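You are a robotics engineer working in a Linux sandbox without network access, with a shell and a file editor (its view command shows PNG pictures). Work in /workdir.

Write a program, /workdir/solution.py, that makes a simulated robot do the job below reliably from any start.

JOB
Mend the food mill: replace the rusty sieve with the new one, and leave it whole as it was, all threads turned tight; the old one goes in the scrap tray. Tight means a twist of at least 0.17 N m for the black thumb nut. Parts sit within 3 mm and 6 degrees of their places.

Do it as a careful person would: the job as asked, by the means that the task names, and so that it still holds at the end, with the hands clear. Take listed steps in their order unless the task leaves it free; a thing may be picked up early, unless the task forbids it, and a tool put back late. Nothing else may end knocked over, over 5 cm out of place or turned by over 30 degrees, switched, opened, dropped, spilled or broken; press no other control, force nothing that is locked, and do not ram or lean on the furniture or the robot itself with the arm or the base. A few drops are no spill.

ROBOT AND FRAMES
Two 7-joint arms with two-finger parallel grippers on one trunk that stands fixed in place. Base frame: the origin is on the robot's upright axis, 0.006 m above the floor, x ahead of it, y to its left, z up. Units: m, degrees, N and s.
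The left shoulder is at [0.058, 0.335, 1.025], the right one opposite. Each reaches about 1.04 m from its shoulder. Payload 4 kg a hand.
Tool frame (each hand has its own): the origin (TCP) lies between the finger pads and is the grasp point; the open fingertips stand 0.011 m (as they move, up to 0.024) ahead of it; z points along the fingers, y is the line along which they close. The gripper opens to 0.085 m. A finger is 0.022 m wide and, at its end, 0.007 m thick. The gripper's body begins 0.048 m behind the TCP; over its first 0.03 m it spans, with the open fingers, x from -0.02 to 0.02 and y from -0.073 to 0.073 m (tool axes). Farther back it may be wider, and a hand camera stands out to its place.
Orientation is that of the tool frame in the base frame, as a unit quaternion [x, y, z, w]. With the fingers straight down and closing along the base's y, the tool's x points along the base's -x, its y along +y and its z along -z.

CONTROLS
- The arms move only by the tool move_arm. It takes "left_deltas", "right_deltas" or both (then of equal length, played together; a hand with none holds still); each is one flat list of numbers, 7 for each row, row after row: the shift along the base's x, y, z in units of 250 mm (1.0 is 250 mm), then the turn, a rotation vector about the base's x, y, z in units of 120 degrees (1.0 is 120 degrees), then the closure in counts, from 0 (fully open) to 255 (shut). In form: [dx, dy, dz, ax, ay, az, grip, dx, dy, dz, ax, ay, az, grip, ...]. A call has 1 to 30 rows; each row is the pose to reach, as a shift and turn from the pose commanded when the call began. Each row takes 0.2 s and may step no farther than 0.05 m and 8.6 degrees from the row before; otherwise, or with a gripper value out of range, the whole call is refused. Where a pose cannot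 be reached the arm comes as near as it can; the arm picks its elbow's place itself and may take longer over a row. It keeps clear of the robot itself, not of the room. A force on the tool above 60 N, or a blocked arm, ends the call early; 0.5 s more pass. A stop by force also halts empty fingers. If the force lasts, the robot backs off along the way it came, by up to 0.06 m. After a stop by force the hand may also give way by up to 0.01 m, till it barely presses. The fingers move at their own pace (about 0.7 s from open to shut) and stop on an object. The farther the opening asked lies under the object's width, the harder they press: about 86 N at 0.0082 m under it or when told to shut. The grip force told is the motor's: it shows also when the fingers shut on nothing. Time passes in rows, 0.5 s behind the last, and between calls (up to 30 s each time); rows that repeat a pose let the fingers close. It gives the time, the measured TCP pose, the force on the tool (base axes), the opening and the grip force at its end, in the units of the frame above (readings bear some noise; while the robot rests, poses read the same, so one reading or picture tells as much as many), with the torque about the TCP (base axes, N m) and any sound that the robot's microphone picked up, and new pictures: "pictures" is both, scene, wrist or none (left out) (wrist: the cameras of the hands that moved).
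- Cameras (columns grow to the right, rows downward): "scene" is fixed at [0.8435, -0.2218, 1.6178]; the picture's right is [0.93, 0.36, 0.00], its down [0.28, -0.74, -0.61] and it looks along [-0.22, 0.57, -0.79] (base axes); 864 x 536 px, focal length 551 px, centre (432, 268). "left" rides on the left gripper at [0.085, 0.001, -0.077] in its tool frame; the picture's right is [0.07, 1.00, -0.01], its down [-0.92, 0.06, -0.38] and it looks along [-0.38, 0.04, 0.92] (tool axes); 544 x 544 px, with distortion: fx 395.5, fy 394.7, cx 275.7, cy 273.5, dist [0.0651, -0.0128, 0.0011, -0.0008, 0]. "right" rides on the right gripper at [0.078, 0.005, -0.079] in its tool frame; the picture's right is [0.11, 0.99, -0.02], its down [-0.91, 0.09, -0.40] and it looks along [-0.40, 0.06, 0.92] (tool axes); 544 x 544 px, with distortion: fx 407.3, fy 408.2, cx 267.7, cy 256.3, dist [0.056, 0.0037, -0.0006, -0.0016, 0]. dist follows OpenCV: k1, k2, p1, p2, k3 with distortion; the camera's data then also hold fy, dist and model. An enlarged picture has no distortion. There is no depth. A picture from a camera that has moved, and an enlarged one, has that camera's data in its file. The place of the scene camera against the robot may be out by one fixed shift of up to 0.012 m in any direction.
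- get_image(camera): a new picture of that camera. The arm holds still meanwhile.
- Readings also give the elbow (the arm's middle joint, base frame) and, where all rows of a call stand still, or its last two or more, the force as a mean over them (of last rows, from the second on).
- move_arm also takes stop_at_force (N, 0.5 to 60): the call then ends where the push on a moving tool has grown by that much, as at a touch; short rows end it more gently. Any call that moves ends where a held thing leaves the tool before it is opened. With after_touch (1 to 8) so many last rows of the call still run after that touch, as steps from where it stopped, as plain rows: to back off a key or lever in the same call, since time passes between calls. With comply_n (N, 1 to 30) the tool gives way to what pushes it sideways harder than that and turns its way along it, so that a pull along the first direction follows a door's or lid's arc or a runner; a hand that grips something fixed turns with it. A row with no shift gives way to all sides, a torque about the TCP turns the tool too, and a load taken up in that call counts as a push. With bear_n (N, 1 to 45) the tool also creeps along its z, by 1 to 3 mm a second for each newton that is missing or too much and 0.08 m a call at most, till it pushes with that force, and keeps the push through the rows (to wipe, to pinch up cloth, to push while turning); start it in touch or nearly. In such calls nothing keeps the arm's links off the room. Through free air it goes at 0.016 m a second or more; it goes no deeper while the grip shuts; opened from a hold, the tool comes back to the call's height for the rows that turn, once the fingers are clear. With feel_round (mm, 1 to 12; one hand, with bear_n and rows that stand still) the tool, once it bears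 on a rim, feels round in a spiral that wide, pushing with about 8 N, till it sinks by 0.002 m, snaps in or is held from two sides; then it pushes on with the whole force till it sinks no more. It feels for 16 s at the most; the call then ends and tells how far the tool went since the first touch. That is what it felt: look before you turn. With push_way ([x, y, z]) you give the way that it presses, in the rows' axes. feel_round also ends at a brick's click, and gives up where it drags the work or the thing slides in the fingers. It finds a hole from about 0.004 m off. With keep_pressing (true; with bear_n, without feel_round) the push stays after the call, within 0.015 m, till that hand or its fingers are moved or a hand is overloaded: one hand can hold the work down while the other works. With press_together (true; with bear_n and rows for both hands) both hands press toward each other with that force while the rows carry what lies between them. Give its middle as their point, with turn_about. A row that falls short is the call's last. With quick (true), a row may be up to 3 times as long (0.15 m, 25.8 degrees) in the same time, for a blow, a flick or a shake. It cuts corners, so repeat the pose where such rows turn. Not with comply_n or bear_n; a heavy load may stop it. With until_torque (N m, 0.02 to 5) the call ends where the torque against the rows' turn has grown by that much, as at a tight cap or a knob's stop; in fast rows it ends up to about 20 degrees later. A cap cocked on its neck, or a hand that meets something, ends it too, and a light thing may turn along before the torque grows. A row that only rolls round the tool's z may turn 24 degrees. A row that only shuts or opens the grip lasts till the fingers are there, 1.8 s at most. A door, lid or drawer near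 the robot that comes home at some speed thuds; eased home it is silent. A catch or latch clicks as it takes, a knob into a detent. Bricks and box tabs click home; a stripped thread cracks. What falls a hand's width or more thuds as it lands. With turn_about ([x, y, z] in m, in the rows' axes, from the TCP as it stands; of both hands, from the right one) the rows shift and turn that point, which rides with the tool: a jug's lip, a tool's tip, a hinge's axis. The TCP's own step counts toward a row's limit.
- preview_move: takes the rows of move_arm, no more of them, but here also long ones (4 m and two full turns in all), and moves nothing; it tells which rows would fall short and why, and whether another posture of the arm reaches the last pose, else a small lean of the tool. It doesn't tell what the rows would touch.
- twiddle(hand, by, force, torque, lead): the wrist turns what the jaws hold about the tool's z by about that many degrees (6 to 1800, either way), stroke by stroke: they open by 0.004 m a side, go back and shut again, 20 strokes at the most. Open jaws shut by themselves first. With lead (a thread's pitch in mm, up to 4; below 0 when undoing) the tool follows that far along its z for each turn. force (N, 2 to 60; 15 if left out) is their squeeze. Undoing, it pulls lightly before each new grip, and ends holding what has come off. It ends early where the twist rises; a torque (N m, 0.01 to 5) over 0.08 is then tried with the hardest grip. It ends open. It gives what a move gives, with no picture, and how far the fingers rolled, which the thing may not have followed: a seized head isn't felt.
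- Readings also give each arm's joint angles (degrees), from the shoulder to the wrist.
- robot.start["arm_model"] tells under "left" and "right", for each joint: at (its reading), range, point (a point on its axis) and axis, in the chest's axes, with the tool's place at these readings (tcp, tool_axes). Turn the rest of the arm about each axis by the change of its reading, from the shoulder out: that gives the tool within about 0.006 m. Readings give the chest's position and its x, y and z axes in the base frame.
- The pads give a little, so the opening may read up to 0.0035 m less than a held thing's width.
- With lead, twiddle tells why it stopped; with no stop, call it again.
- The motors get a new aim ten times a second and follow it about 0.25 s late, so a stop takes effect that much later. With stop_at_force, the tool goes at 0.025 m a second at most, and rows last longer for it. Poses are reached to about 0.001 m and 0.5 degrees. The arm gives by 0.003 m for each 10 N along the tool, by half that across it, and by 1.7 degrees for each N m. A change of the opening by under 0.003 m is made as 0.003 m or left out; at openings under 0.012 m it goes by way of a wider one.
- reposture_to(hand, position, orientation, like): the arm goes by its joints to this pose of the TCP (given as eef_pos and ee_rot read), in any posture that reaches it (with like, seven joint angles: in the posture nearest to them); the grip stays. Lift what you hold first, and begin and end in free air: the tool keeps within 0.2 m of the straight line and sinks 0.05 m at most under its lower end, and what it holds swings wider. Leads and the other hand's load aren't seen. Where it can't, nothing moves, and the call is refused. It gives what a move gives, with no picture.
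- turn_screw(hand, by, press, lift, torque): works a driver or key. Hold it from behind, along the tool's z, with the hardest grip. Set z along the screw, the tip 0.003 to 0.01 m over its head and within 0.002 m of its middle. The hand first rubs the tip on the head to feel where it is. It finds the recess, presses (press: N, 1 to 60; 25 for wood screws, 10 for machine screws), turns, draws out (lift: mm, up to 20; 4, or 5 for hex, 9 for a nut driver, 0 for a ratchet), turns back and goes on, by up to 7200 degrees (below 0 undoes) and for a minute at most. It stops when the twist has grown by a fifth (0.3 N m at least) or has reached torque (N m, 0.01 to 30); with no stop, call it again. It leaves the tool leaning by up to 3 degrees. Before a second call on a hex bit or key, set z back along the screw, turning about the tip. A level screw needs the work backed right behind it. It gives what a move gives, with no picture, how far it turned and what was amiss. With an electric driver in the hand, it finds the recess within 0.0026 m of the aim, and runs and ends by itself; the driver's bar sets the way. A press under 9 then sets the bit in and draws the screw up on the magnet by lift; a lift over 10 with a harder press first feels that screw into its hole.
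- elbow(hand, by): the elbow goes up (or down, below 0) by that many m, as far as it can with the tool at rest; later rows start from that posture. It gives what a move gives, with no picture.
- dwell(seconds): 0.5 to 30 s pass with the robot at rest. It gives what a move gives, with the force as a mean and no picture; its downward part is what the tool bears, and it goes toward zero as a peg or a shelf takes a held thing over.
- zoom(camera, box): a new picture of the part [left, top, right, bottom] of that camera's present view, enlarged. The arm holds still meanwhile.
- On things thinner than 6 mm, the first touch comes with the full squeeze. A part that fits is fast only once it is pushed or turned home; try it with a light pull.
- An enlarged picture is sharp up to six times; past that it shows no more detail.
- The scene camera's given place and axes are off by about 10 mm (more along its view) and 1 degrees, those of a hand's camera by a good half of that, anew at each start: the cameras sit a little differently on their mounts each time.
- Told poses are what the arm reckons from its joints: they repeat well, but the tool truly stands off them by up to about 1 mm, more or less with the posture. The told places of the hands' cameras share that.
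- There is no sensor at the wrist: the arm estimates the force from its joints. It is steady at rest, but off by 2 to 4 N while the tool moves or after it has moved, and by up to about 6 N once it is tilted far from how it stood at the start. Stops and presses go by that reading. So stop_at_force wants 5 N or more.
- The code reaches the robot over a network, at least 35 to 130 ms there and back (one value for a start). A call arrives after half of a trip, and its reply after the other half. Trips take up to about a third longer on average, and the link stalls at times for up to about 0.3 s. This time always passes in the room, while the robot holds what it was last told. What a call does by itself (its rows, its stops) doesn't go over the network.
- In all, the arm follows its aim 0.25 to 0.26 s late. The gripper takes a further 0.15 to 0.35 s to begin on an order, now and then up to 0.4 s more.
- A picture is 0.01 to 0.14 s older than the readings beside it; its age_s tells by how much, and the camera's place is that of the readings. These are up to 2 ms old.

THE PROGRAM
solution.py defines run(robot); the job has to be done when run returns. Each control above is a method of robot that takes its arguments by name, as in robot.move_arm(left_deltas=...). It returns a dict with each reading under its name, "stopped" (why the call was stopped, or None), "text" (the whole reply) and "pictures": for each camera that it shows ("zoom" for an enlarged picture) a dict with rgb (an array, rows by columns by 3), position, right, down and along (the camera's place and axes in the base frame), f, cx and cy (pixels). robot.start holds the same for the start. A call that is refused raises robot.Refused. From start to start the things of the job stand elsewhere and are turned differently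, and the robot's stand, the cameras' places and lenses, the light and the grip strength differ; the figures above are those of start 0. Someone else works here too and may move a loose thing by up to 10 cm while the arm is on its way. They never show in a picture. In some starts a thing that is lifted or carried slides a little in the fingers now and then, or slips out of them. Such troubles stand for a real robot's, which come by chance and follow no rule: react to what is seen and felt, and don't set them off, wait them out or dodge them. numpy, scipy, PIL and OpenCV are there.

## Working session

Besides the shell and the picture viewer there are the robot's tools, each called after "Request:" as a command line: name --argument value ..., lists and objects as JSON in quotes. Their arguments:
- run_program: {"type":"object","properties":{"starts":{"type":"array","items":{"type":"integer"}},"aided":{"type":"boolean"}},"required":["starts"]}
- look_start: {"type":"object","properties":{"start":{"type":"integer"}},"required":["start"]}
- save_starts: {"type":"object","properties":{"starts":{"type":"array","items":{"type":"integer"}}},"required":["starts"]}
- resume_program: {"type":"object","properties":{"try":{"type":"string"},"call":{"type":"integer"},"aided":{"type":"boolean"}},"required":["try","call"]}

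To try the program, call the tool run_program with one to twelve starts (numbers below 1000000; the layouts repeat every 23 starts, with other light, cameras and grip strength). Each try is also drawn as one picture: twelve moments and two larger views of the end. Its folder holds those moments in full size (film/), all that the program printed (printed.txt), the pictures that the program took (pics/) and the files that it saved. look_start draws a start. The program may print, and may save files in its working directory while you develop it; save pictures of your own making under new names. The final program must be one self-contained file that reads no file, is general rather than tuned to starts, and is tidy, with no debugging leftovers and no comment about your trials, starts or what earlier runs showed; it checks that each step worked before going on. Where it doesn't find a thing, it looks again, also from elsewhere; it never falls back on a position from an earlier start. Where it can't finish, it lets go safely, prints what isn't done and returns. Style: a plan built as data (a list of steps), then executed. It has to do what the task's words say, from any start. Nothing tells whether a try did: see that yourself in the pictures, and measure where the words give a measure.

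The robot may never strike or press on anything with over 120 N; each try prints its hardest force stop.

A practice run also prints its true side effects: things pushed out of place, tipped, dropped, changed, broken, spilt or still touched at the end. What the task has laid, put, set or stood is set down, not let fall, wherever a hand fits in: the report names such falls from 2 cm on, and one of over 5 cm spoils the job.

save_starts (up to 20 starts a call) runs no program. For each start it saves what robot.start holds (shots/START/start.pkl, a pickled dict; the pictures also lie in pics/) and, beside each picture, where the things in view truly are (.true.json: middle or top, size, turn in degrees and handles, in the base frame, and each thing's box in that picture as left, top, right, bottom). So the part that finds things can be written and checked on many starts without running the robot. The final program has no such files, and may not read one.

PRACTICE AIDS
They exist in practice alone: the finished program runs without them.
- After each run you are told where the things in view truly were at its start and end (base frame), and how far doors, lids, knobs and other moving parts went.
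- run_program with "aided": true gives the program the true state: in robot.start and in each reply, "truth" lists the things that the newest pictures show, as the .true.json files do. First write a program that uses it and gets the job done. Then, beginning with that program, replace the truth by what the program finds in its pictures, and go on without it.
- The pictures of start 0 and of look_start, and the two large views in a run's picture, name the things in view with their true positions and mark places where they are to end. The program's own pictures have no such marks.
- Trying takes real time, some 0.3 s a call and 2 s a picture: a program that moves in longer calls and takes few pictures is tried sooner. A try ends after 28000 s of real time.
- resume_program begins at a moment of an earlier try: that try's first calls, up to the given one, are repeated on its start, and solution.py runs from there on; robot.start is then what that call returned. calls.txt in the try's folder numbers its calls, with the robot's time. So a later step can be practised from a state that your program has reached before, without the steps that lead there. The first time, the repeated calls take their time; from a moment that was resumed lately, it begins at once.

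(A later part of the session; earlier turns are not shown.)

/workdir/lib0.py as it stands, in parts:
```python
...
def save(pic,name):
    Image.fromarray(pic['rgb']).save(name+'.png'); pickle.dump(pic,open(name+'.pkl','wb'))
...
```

Request:
run_program --starts '[211,212,213,214,215,216,217,218,219,220]'

```text
start 211: the program ran to its end; ended at 842 s after 356 calls; force stops 0; side effects: none; picture: runs/064_start211/film.png
truly, at the start (base frame, m): food mill bowl middle [0.64, 0.483, 0.765], turned -38.0 degrees; new sieve middle [0.834, 0.307, 0.728], turned 34.0 degrees; mill paddle middle [0.684, 0.449, 0.779], turned -38.0 degrees; blue mill bridge middle [0.684, 0.449, 0.798], turned -38.0 degrees; black thumb nut middle [0.621, 0.37, 0.814], turned 24.0 degrees; black thumb nut middle [0.746, 0.528, 0.813], turned 83.0 degrees; mill crank middle [0.707, 0.431, 0.825], turned -38.0 degrees; rusty sieve middle [0.684, 0.449, 0.747], turned -38.0 degrees; scrap top [0.93, 0.048, 0.721], turned -68.0 degrees; tablecloth clip middle [0.668, -0.227, 0.739], turned 32.0 degrees; magazine middle [0.804, -0.501, 0.782], turned 45.0 degrees; magazine middle [0.803, -0.514, 0.792], turned 26.0 degrees; magazine middle [0.807, -0.521, 0.802], turned 29.0 degrees; magazine middle [0.805, -0.501, 0.772], turned 19.0 degrees; magazine middle [0.816, -0.515, 0.762], turned 23.0 degrees
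truly, at the end (base frame, m): food mill bowl middle [0.641, 0.483, 0.765], turned -38.0 degrees; new sieve middle [0.683, 0.449, 0.747], turned -24.0 degrees; mill paddle middle [0.683, 0.449, 0.779], turned -39.0 degrees; blue mill bridge middle [0.684, 0.45, 0.798], turned -38.0 degrees; black thumb nut middle [0.623, 0.37, 0.813], turned -170.0 degrees; black thumb nut middle [0.747, 0.529, 0.813], turned 79.0 degrees; mill crank middle [0.706, 0.431, 0.825], turned -39.0 degrees; rusty sieve middle [0.929, 0.047, 0.732], turned 3.0 degrees; scrap top [0.93, 0.048, 0.721], turned -68.0 degrees
The mill is mended.

start 212: the program ran to its end; ended at 895 s after 391 calls; force stops 0; side effects: none; picture: runs/064_start212/film.png
truly, at the start (base frame, m): food mill bowl middle [0.565, 0.65, 0.768], turned -60.0 degrees; new sieve middle [0.854, 0.436, 0.732], turned -70.0 degrees; mill paddle middle [0.591, 0.603, 0.781], turned -60.0 degrees; blue mill bridge middle [0.591, 0.603, 0.8], turned -60.0 degrees; black thumb nut middle [0.506, 0.555, 0.815], turned 169.0 degrees; black thumb nut middle [0.676, 0.652, 0.815], turned -113.0 degrees; mill crank middle [0.605, 0.579, 0.826], turned -60.0 degrees; rusty sieve middle [0.591, 0.603, 0.751], turned -60.0 degrees; scrap top [0.905, 0.285, 0.725], turned -40.0 degrees; tablecloth clip middle [0.703, -0.053, 0.743], turned 42.0 degrees
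truly, at the end (base frame, m): food mill bowl middle [0.562, 0.65, 0.768], turned -59.0 degrees; new sieve middle [0.589, 0.604, 0.751], turned -153.0 degrees; mill paddle middle [0.589, 0.603, 0.781], turned -59.0 degrees; blue mill bridge middle [0.589, 0.604, 0.8], turned -59.0 degrees; black thumb nut middle [0.506, 0.553, 0.814], turned 82.0 degrees; black thumb nut middle [0.673, 0.655, 0.814], turned 134.0 degrees; mill crank middle [0.604, 0.579, 0.826], turned -59.0 degrees; rusty sieve middle [0.905, 0.285, 0.736], turned 14.0 degrees; scrap top [0.905, 0.285, 0.725], turned -40.0 degrees
The mill is mended.

start 213: the program ran to its end; ended at 840 s after 346 calls; force stops 0; side effects: none; picture: runs/064_start213/film.png
truly, at the start (base frame, m): food mill bowl middle [0.589, 0.639, 0.759], turned -63.0 degrees; new sieve middle [0.785, 0.361, 0.722], turned -153.0 degrees; mill paddle middle [0.614, 0.589, 0.773], turned -63.0 degrees; blue mill bridge middle [0.614, 0.59, 0.793], turned -63.0 degrees; black thumb nut middle [0.523, 0.544, 0.808], turned 130.0 degrees; black thumb nut middle [0.705, 0.635, 0.808], turned 178.0 degrees; mill crank middle [0.627, 0.563, 0.819], turned -63.0 degrees; rusty sieve middle [0.614, 0.59, 0.741], turned -63.0 degrees; scrap top [0.89, 0.175, 0.714], turned -57.0 degrees; tablecloth clip middle [0.687, -0.137, 0.732], turned 40.0 degrees; magazine middle [0.864, -0.4, 0.785], turned 34.0 degrees; magazine middle [0.869, -0.407, 0.795], turned 38.0 degrees; magazine middle [0.863, -0.387, 0.775], turned 53.0 degrees; magazine middle [0.864, -0.387, 0.765], turned 28.0 degrees; magazine middle [0.877, -0.399, 0.755], turned 32.0 degrees
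truly, at the end (base frame, m): food mill bowl middle [0.588, 0.64, 0.759], turned -62.0 degrees; new sieve middle [0.614, 0.591, 0.741], turned 125.0 degrees; mill paddle middle [0.614, 0.591, 0.773], turned -63.0 degrees; blue mill bridge middle [0.614, 0.591, 0.793], turned -63.0 degrees; black thumb nut middle [0.524, 0.544, 0.807], turned 131.0 degrees; black thumb nut middle [0.705, 0.638, 0.807], turned 144.0 degrees; mill crank middle [0.627, 0.565, 0.819], turned -63.0 degrees; rusty sieve middle [0.89, 0.175, 0.726], turned 7.0 degrees; scrap top [0.89, 0.175, 0.714], turned -57.0 degrees
The mill is mended.

start 214: the program ran to its end; ended at 828 s after 356 calls; force stops 0; side effects: none; picture: runs/064_start214/film.png
truly, at the start (base frame, m): food mill bowl middle [0.522, 0.619, 0.764], turned 8.0 degrees; new sieve middle [0.76, 0.403, 0.728], turned 60.0 degrees; mill paddle middle [0.576, 0.626, 0.778], turned 8.0 degrees; blue mill bridge middle [0.576, 0.626, 0.797], turned 8.0 degrees; black thumb nut middle [0.589, 0.528, 0.811], turned 111.0 degrees; black thumb nut middle [0.563, 0.725, 0.811], turned 8.0 degrees; mill crank middle [0.604, 0.63, 0.823], turned 8.0 degrees; rusty sieve middle [0.576, 0.626, 0.747], turned 8.0 degrees; scrap top [0.821, 0.219, 0.72], turned -44.0 degrees; tablecloth clip middle [0.633, -0.122, 0.739], turned 42.0 degrees
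truly, at the end (base frame, m): food mill bowl middle [0.521, 0.621, 0.764], turned 8.0 degrees; new sieve middle [0.574, 0.628, 0.747], turned 45.0 degrees; mill paddle middle [0.574, 0.628, 0.778], turned 8.0 degrees; blue mill bridge middle [0.575, 0.629, 0.797], turned 8.0 degrees; black thumb nut middle [0.589, 0.531, 0.811], turned 79.0 degrees; black thumb nut middle [0.561, 0.727, 0.811], turned 13.0 degrees; mill crank middle [0.602, 0.632, 0.823], turned 8.0 degrees; rusty sieve middle [0.821, 0.219, 0.732], turned 8.0 degrees; scrap top [0.821, 0.219, 0.72], turned -44.0 degrees
The mill is mended.

start 215: the program ran to its end; ended at 826 s after 343 calls; force stops 0; side effects: none; picture: runs/064_start215/film.png
truly, at the start (base frame, m): food mill bowl middle [0.602, 0.541, 0.77], turned -37.0 degrees; new sieve middle [0.793, 0.368, 0.732], turned 150.0 degrees; mill paddle middle [0.648, 0.507, 0.784], turned -37.0 degrees; blue mill bridge middle [0.648, 0.507, 0.805], turned -37.0 degrees; black thumb nut middle [0.584, 0.424, 0.821], turned -86.0 degrees; black thumb nut middle [0.711, 0.59, 0.82], turned 61.0 degrees; mill crank middle [0.671, 0.489, 0.832], turned -37.0 degrees; rusty sieve middle [0.648, 0.507, 0.752], turned -37.0 degrees; scrap top [0.952, 0.095, 0.724], turned -56.0 degrees; tablecloth clip middle [0.695, -0.182, 0.742], turned 35.0 degrees; magazine middle [0.845, -0.461, 0.795], turned 29.0 degrees; magazine middle [0.849, -0.469, 0.805], turned 32.0 degrees; magazine middle [0.845, -0.448, 0.785], turned 48.0 degrees
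truly, at the end (base frame, m): food mill bowl middle [0.601, 0.542, 0.77], turned -37.0 degrees; new sieve middle [0.646, 0.507, 0.752], turned 91.0 degrees; mill paddle middle [0.645, 0.507, 0.784], turned -37.0 degrees; blue mill bridge middle [0.646, 0.507, 0.805], turned -37.0 degrees; black thumb nut middle [0.584, 0.424, 0.819], turned 156.0 degrees; black thumb nut middle [0.709, 0.591, 0.819], turned 66.0 degrees; mill crank middle [0.669, 0.489, 0.832], turned -37.0 degrees; rusty sieve middle [0.952, 0.096, 0.736], turned 4.0 degrees; scrap top [0.952, 0.095, 0.724], turned -56.0 degrees
The mill is mended.

start 216: the program ran to its end; ended at 953 s after 403 calls; force stops 0; side effects: none; picture: runs/064_start216/film.png
truly, at the start (base frame, m): food mill bowl middle [0.617, 0.602, 0.777], turned -33.0 degrees; new sieve middle [0.719, 0.34, 0.741], turned -36.0 degrees; mill paddle middle [0.662, 0.572, 0.79], turned -33.0 degrees; blue mill bridge middle [0.662, 0.572, 0.809], turned -33.0 degrees; black thumb nut middle [0.608, 0.49, 0.824], turned 127.0 degrees; black thumb nut middle [0.717, 0.654, 0.825], turned 54.0 degrees; mill crank middle [0.686, 0.557, 0.835], turned -33.0 degrees; rusty sieve middle [0.662, 0.572, 0.76], turned -33.0 degrees; scrap top [0.897, 0.104, 0.734], turned -57.0 degrees; tablecloth clip middle [0.64, -0.183, 0.752], turned 35.0 degrees
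truly, at the end (base frame, m): food mill bowl middle [0.614, 0.599, 0.777], turned -32.0 degrees; new sieve middle [0.659, 0.57, 0.76], turned -85.0 degrees; mill paddle middle [0.659, 0.57, 0.79], turned -34.0 degrees; blue mill bridge middle [0.659, 0.57, 0.809], turned -32.0 degrees; black thumb nut middle [0.608, 0.487, 0.824], turned 128.0 degrees; black thumb nut middle [0.712, 0.654, 0.824], turned 144.0 degrees; mill crank middle [0.682, 0.555, 0.835], turned -34.0 degrees; rusty sieve middle [0.897, 0.104, 0.745], turned 0.0 degrees; scrap top [0.897, 0.104, 0.734], turned -57.0 degrees
The mill is mended.

start 217: the program ran to its end; ended at 839 s after 345 calls; force stops 0; side effects: none; picture: runs/064_start217/film.png
truly, at the start (base frame, m): food mill bowl middle [0.499, 0.603, 0.762], turned -45.0 degrees; new sieve middle [0.724, 0.539, 0.725], turned -146.0 degrees; mill paddle middle [0.538, 0.563, 0.776], turned -45.0 degrees; blue mill bridge middle [0.538, 0.563, 0.797], turned -45.0 degrees; black thumb nut middle [0.465, 0.49, 0.812], turned -97.0 degrees; black thumb nut middle [0.612, 0.635, 0.813], turned -162.0 degrees; mill crank middle [0.559, 0.542, 0.824], turned -45.0 degrees; rusty sieve middle [0.538, 0.563, 0.745], turned -45.0 degrees; scrap top [0.814, 0.401, 0.717], turned -29.0 degrees; tablecloth clip middle [0.675, 0.021, 0.735], turned 52.0 degrees
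truly, at the end (base frame, m): food mill bowl middle [0.495, 0.603, 0.762], turned -44.0 degrees; new sieve middle [0.534, 0.564, 0.745], turned 133.0 degrees; mill paddle middle [0.534, 0.563, 0.776], turned -46.0 degrees; blue mill bridge middle [0.535, 0.564, 0.797], turned -44.0 degrees; black thumb nut middle [0.464, 0.49, 0.811], turned 30.0 degrees; black thumb nut middle [0.607, 0.638, 0.811], turned 54.0 degrees; mill crank middle [0.555, 0.542, 0.824], turned -46.0 degrees; rusty sieve middle [0.815, 0.399, 0.729], turned 24.0 degrees; scrap top [0.814, 0.401, 0.717], turned -29.0 degrees
The mill is mended.

start 218: the program ran to its end; ended at 799 s after 342 calls; force stops 0; side effects: none; picture: runs/064_start218/film.png
truly, at the start (base frame, m): food mill bowl middle [0.597, 0.624, 0.763], turned -28.0 degrees; new sieve middle [0.698, 0.347, 0.726], turned 14.0 degrees; mill paddle middle [0.647, 0.598, 0.777], turned -28.0 degrees; blue mill bridge middle [0.646, 0.598, 0.797], turned -28.0 degrees; black thumb nut middle [0.598, 0.508, 0.813], turned -45.0 degrees; black thumb nut middle [0.695, 0.688, 0.812], turned -28.0 degrees; mill crank middle [0.672, 0.584, 0.824], turned -28.0 degrees; rusty sieve middle [0.646, 0.598, 0.746], turned -28.0 degrees; scrap top [0.845, 0.232, 0.719], turned -48.0 degrees; tablecloth clip middle [0.645, -0.08, 0.737], turned 43.0 degrees
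truly, at the end (base frame, m): food mill bowl middle [0.595, 0.624, 0.763], turned -28.0 degrees; new sieve middle [0.644, 0.597, 0.746], turned -34.0 degrees; mill paddle middle [0.644, 0.596, 0.777], turned -29.0 degrees; blue mill bridge middle [0.644, 0.597, 0.797], turned -28.0 degrees; black thumb nut middle [0.597, 0.507, 0.812], turned -68.0 degrees; black thumb nut middle [0.693, 0.687, 0.812], turned 105.0 degrees; mill crank middle [0.669, 0.582, 0.824], turned -29.0 degrees; rusty sieve middle [0.846, 0.232, 0.73], turned 11.0 degrees; scrap top [0.845, 0.232, 0.719], turned -48.0 degrees; leaflet middle [0.987, 0.51, 0.84], turned -50.0 degrees
Trouble: stopped in row 5 (left hand): the held thing left the tool; the commanded pose is now the measured one
The mill is mended.

start 219: the program ran to its end; ended at 1010 s after 437 calls; force stops 0; side effects: none; picture: runs/064_start219/film.png
truly, at the start (base frame, m): food mill bowl middle [0.476, 0.602, 0.768], turned -19.0 degrees; new sieve middle [0.699, 0.405, 0.732], turned 124.0 degrees; mill paddle middle [0.528, 0.584, 0.782], turned -19.0 degrees; blue mill bridge middle [0.528, 0.584, 0.802], turned -19.0 degrees; black thumb nut middle [0.496, 0.489, 0.817], turned -176.0 degrees; black thumb nut middle [0.56, 0.679, 0.816], turned -19.0 degrees; mill crank middle [0.555, 0.574, 0.828], turned -19.0 degrees; rusty sieve middle [0.528, 0.584, 0.751], turned -19.0 degrees; scrap top [0.817, 0.327, 0.725], turned -25.0 degrees; tablecloth clip middle [0.664, -0.019, 0.742], turned 49.0 degrees
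truly, at the end (base frame, m): food mill bowl middle [0.476, 0.601, 0.768], turned -19.0 degrees; new sieve middle [0.528, 0.583, 0.751], turned 81.0 degrees; mill paddle middle [0.528, 0.582, 0.782], turned -19.0 degrees; blue mill bridge middle [0.528, 0.583, 0.802], turned -19.0 degrees; black thumb nut middle [0.496, 0.488, 0.816], turned -24.0 degrees; black thumb nut middle [0.561, 0.678, 0.816], turned -165.0 degrees; mill crank middle [0.555, 0.573, 0.828], turned -19.0 degrees; rusty sieve middle [0.819, 0.326, 0.736], turned 16.0 degrees; scrap top [0.817, 0.327, 0.725], turned -25.0 degrees
Trouble: the crank has slipped out of the fingers
Trouble: stopped in row 6 (left hand): the held thing left the tool; the commanded pose is now the measured one
The mill is mended.

start 220: the program ran to its end; ended at 887 s after 367 calls; force stops 0; side effects: none; picture: runs/064_start220/film.png
truly, at the start (base frame, m): food mill bowl middle [0.494, 0.579, 0.772], turned -29.0 degrees; new sieve middle [0.822, 0.449, 0.736], turned 137.0 degrees; mill paddle middle [0.542, 0.553, 0.786], turned -29.0 degrees; blue mill bridge middle [0.542, 0.553, 0.805], turned -29.0 degrees; black thumb nut middle [0.494, 0.465, 0.821], turned -132.0 degrees; black thumb nut middle [0.589, 0.64, 0.821], turned 148.0 degrees; mill crank middle [0.567, 0.539, 0.832], turned -29.0 degrees; rusty sieve middle [0.542, 0.553, 0.755], turned -29.0 degrees; scrap top [0.746, 0.274, 0.729], turned -126.0 degrees; tablecloth clip middle [0.666, -0.098, 0.747], turned 43.0 degrees
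truly, at the end (base frame, m): food mill bowl middle [0.493, 0.579, 0.772], turned -28.0 degrees; new sieve middle [0.54, 0.553, 0.755], turned 80.0 degrees; mill paddle middle [0.54, 0.552, 0.786], turned -29.0 degrees; blue mill bridge middle [0.541, 0.552, 0.805], turned -28.0 degrees; black thumb nut middle [0.494, 0.465, 0.82], turned 22.0 degrees; black thumb nut middle [0.589, 0.641, 0.82], turned -32.0 degrees; mill crank middle [0.565, 0.538, 0.832], turned -29.0 degrees; rusty sieve middle [0.746, 0.274, 0.74], turned 14.0 degrees; scrap top [0.746, 0.274, 0.729], turned -126.0 degrees
The mill is mended.
```

View /workdir/runs/064_start219/film.png

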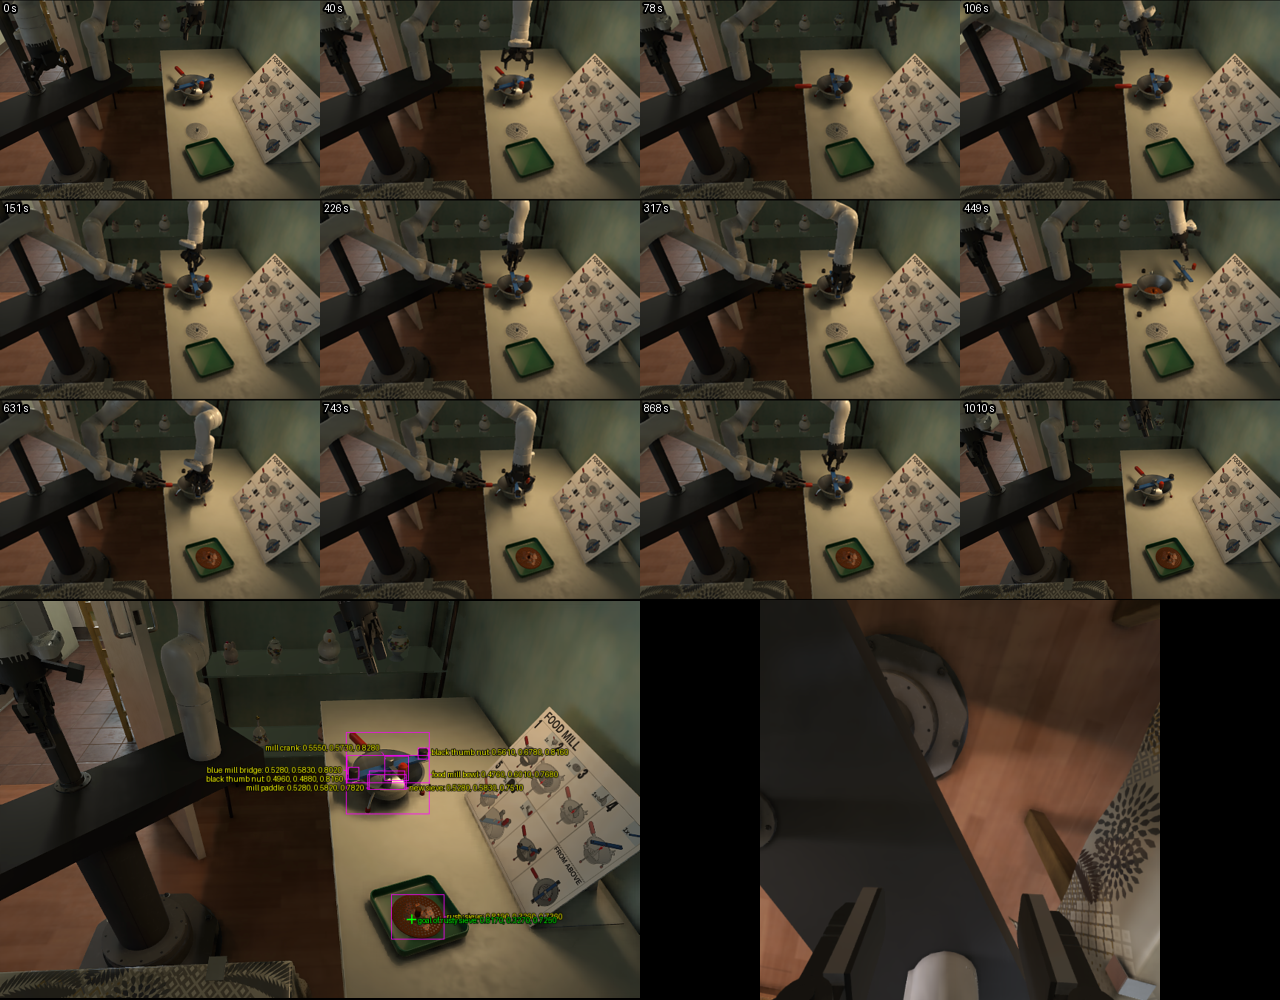

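View /workdir/runs/064_start218/film.png

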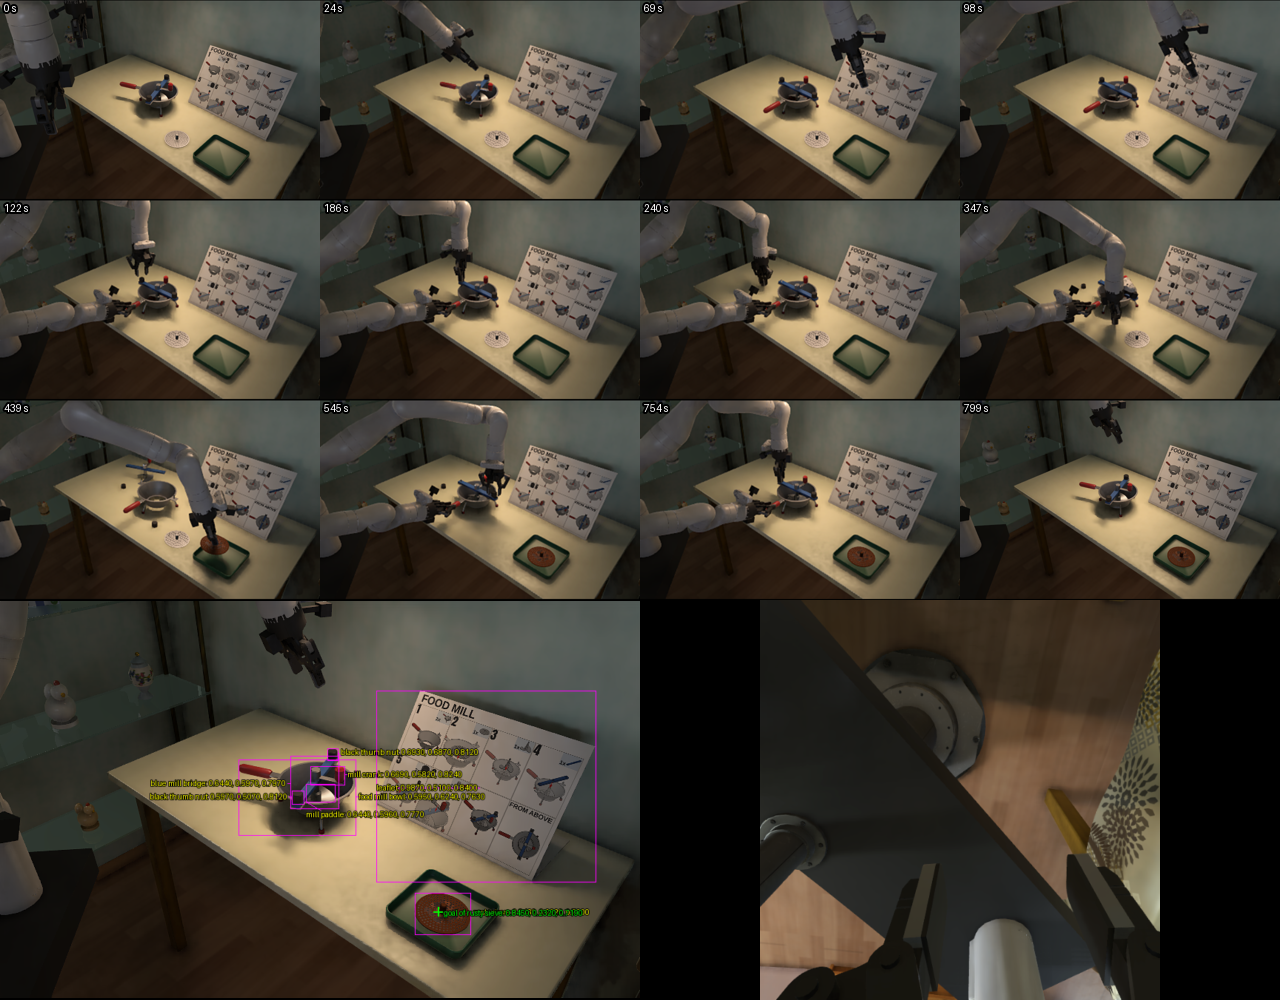

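```bash
cd /workdir; cp solution.py /tmp/final_064.py; ls runs/064_start218; for s in 218 219; do echo == $s; head -3 runs/064_start$s/calls.txt | cut -c1-200; grep -n -i -E "left the tool|thud|sound|crack" runs/064_start$s/calls.txt | cut -c1-260; done; grep -c -i -E "thud|crack" runs/064_*/calls.txt
```

```text
calls.txt
film
film.png
pics
printed.txt
solution.py
== 218
1 0.1 s get_image
2 9.2 s reposture_to
3 17.2 s reposture_to
== 219
1 0.1 s get_image
2 9.3 s reposture_to
3 16.8 s reposture_to
runs/064_start211/calls.txt:0
runs/064_start212/calls.txt:0
runs/064_start213/calls.txt:0
runs/064_start214/calls.txt:0
runs/064_start215/calls.txt:0
runs/064_start216/calls.txt:0
runs/064_start217/calls.txt:0
runs/064_start218/calls.txt:0
runs/064_start219/calls.txt:0
runs/064_start220/calls.txt:0
```

```bash
cd /workdir; cat > t48.py <<'E'
import numpy as np
# bowl(x,y,z,yaw), sieve, paddle, bridge, nut, nut, crank : start / end
D={211:([.64,.483,.765,-38,.684,.449,.747,.684,.449,.779,.684,.449,.798,.621,.37,.814,.746,.528,.813,.707,.431,.825],[.641,.483,.765,-38,.683,.449,.747,.683,.449,.779,.684,.45,.798,.623,.37,.813,.747,.529,.813,.706,.431,.825]),
212:([.565,.65,.768,-60,.591,.603,.751,.591,.603,.781,.591,.603,.8,.506,.555,.815,.676,.652,.815,.605,.579,.826],[.562,.65,.768,-59,.589,.604,.751,.589,.603,.781,.589,.604,.8,.506,.553,.814,.673,.655,.814,.604,.579,.826]),
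213:([.589,.639,.759,-63,.614,.59,.741,.614,.589,.773,.614,.59,.793,.523,.544,.808,.705,.635,.808,.627,.563,.819],[.588,.64,.759,-62,.614,.591,.741,.614,.591,.773,.614,.591,.793,.524,.544,.807,.705,.638,.807,.627,.565,.819]),
214:([.522,.619,.764,8,.576,.626,.747,.576,.626,.778,.576,.626,.797,.589,.528,.811,.563,.725,.811,.604,.63,.823],[.521,.621,.764,8,.574,.628,.747,.574,.628,.778,.575,.629,.797,.589,.531,.811,.561,.727,.811,.602,.632,.823]),
215:([.602,.541,.77,-37,.648,.507,.752,.648,.507,.784,.648,.507,.805,.584,.424,.821,.711,.59,.82,.671,.489,.832],[.601,.542,.77,-37,.646,.507,.752,.645,.507,.784,.646,.507,.805,.584,.424,.819,.709,.591,.819,.669,.489,.832]),
216:([.617,.602,.777,-33,.662,.572,.76,.662,.572,.79,.662,.572,.809,.608,.49,.824,.717,.654,.825,.686,.557,.835],[.614,.599,.777,-32,.659,.57,.76,.659,.57,.79,.659,.57,.809,.608,.487,.824,.712,.654,.824,.682,.555,.835]),
217:([.499,.603,.762,-45,.538,.563,.745,.538,.563,.776,.538,.563,.797,.465,.49,.812,.612,.635,.813,.559,.542,.824],[.495,.603,.762,-44,.534,.564,.745,.534,.563,.776,.535,.564,.797,.464,.49,.811,.607,.638,.811,.555,.542,.824]),
218:([.597,.624,.763,-28,.646,.598,.746,.647,.598,.777,.646,.598,.797,.598,.508,.813,.695,.688,.812,.672,.584,.824],[.595,.624,.763,-28,.644,.597,.746,.644,.596,.777,.644,.597,.797,.597,.507,.812,.693,.687,.812,.669,.582,.824]),
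219:([.476,.602,.768,-19,.528,.584,.751,.528,.584,.782,.528,.584,.802,.496,.489,.817,.56,.679,.816,.555,.574,.828],[.476,.601,.768,-19,.528,.583,.751,.528,.582,.782,.528,.583,.802,.496,.488,.816,.561,.678,.816,.555,.573,.828]),
220:([.494,.579,.772,-29,.542,.553,.755,.542,.553,.786,.542,.553,.805,.494,.465,.821,.589,.64,.821,.567,.539,.832],[.493,.579,.772,-28,.54,.553,.755,.54,.552,.786,.541,.552,.805,.494,.465,.82,.589,.641,.82,.565,.538,.832])}
def rel(v):
    a=np.radians(v[3]);R=np.array([[np.cos(a),-np.sin(a),0],[np.sin(a),np.cos(a),0],[0,0,1]])
    return (np.reshape(v[4:],(-1,3))-v[:3])@R
for k,(s,e) in D.items(): print(k,'bowl moved %.1f'%(1000*np.linalg.norm(np.subtract(s[:3],e[:3]))),'parts vs bowl',(1000*np.linalg.norm(rel(s)-rel(e),axis=1)).round(1))
E
python3 t48.py; ls runs/064_start218/pics | head -4; python3 - <<'E'
import glob,os
from PIL import Image,ImageDraw
for s in (218,219):
    fs=sorted(f for f in glob.glob(f'/workdir/runs/064_start{s}/pics/*') if not f.endswith('json'))
    print(s,len(fs))
    w=170;c=10;im=Image.new('RGB',(w*c,w*((len(fs)+c-1)//c)))
    for i,f in enumerate(fs):
        t=Image.open(f).convert('RGB').resize((w,w));ImageDraw.Draw(t).text((2,2),os.path.basename(f)[:3],fill='yellow');im.paste(t,(i%c*w,i//c*w))
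    im.save(f'/workdir/v/sheet{s}.jpg',quality=88)
E
cmp solution.py runs/064_start218/solution.py && echo same
```

```text
211 bowl moved 1.0 parts vs bowl [2.  2.  1.4 1.4 1.  2. ]
212 bowl moved 3.0 parts vs bowl [0.6 0.5 0.6 1.9 1.5 1. ]
213 bowl moved 1.4 parts vs bowl [0.5 0.6 0.5 1.1 1.4 0.5]
214 bowl moved 2.2 parts vs bowl [1.  1.  1.  1.4 1.  1. ]
215 bowl moved 1.4 parts vs bowl [1.4 2.2 1.4 2.4 1.4 1.4]
216 bowl moved 4.2 parts vs bowl [0.6 0.6 0.6 1.1 1.9 1.8]
217 bowl moved 4.0 parts vs bowl [0.8 1.  0.4 1.5 2.3 1.5]
218 bowl moved 2.0 parts vs bowl [1.  2.2 1.  1.7 1.  2.2]
219 bowl moved 1.0 parts vs bowl [0. 1. 0. 1. 1. 0.]
220 bowl moved 1.0 parts vs bowl [1.7 2.3 1.9 1.4 2.4 2.8]
000_left.json
000_left.png
000_right.json
000_right.png
218 58
219 61
same
```

View /workdir/v/sheet218.jpg

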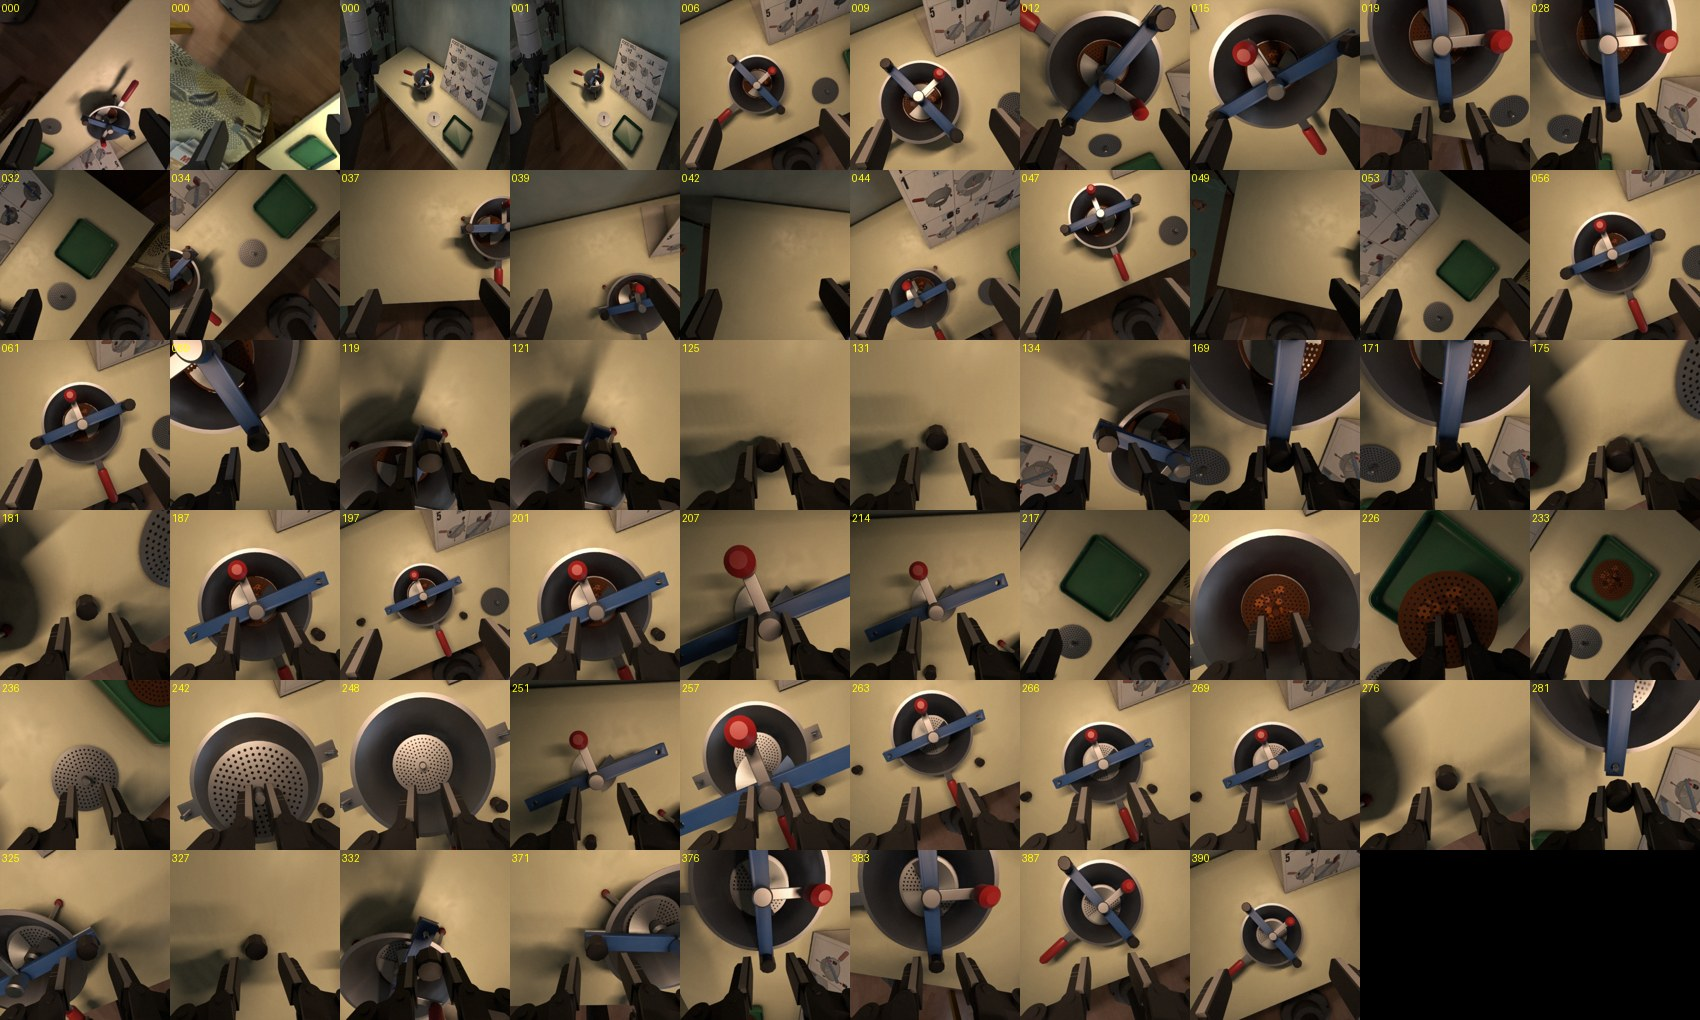

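View /workdir/v/sheet219.jpg

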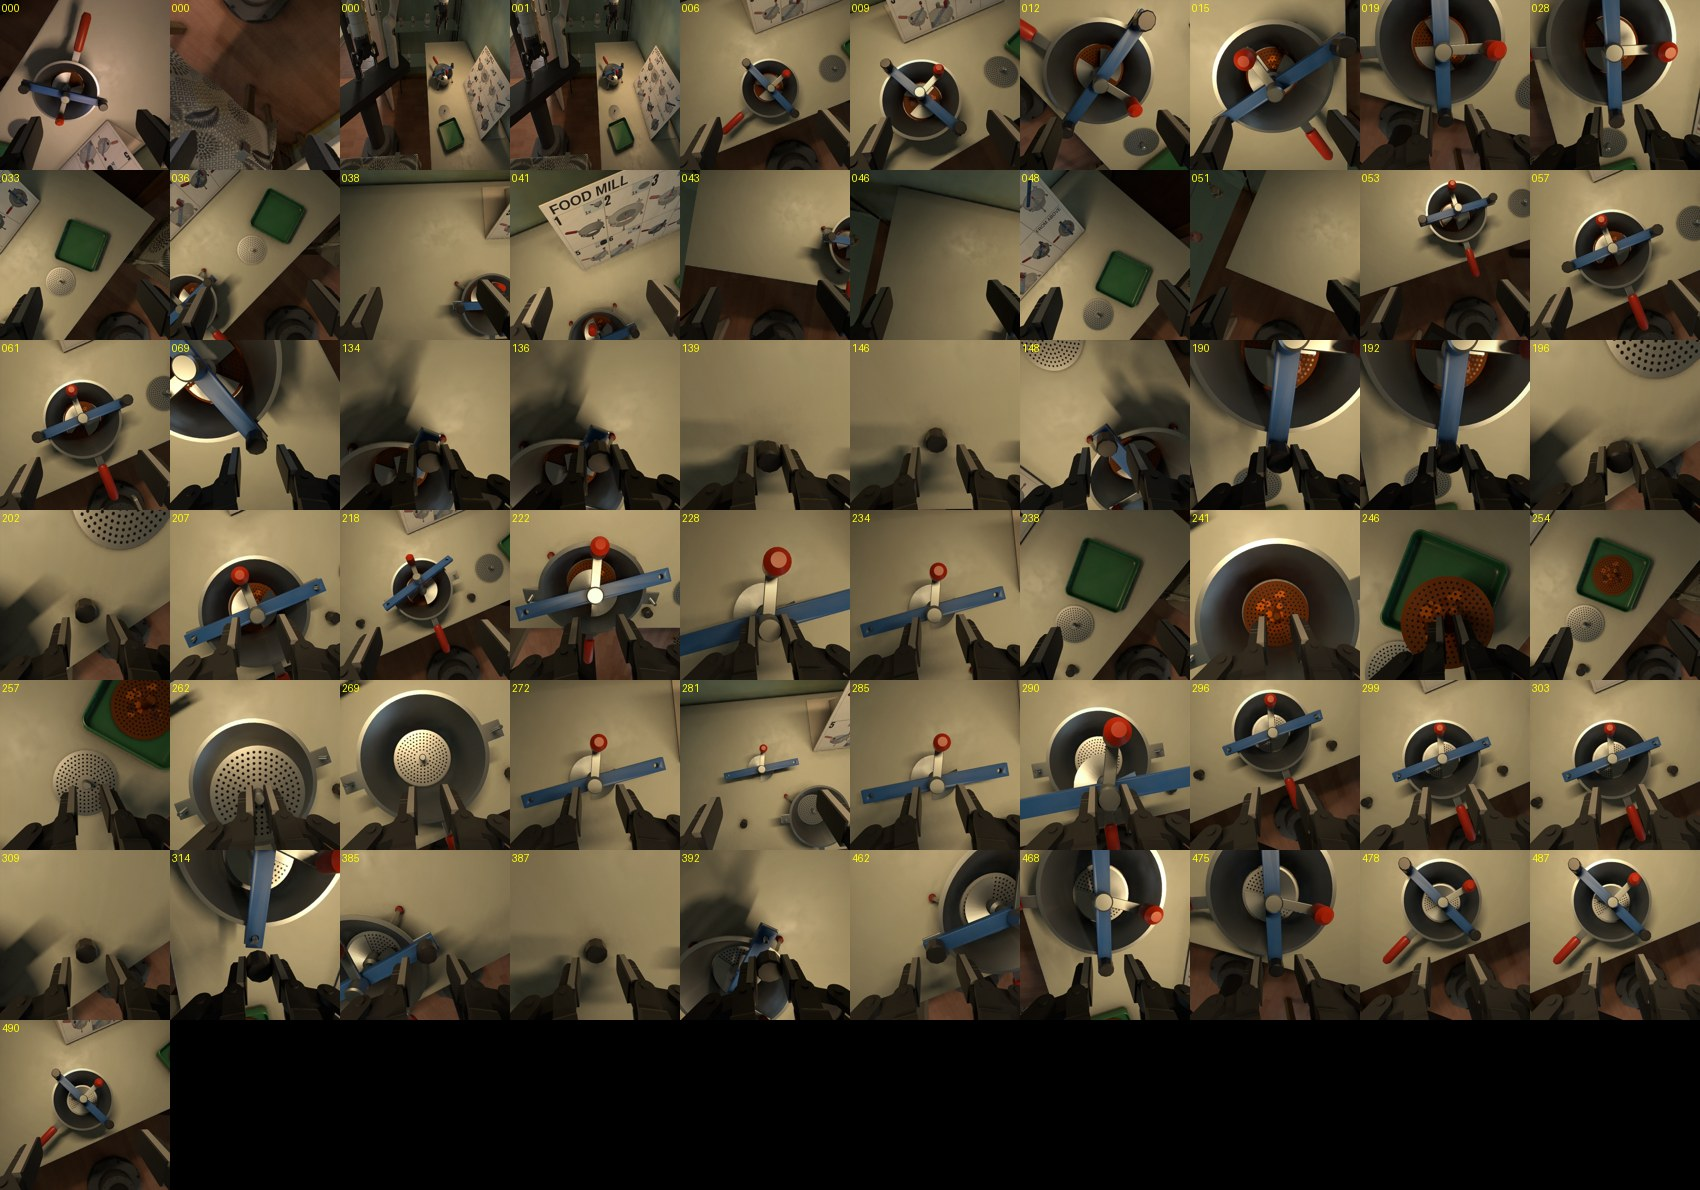

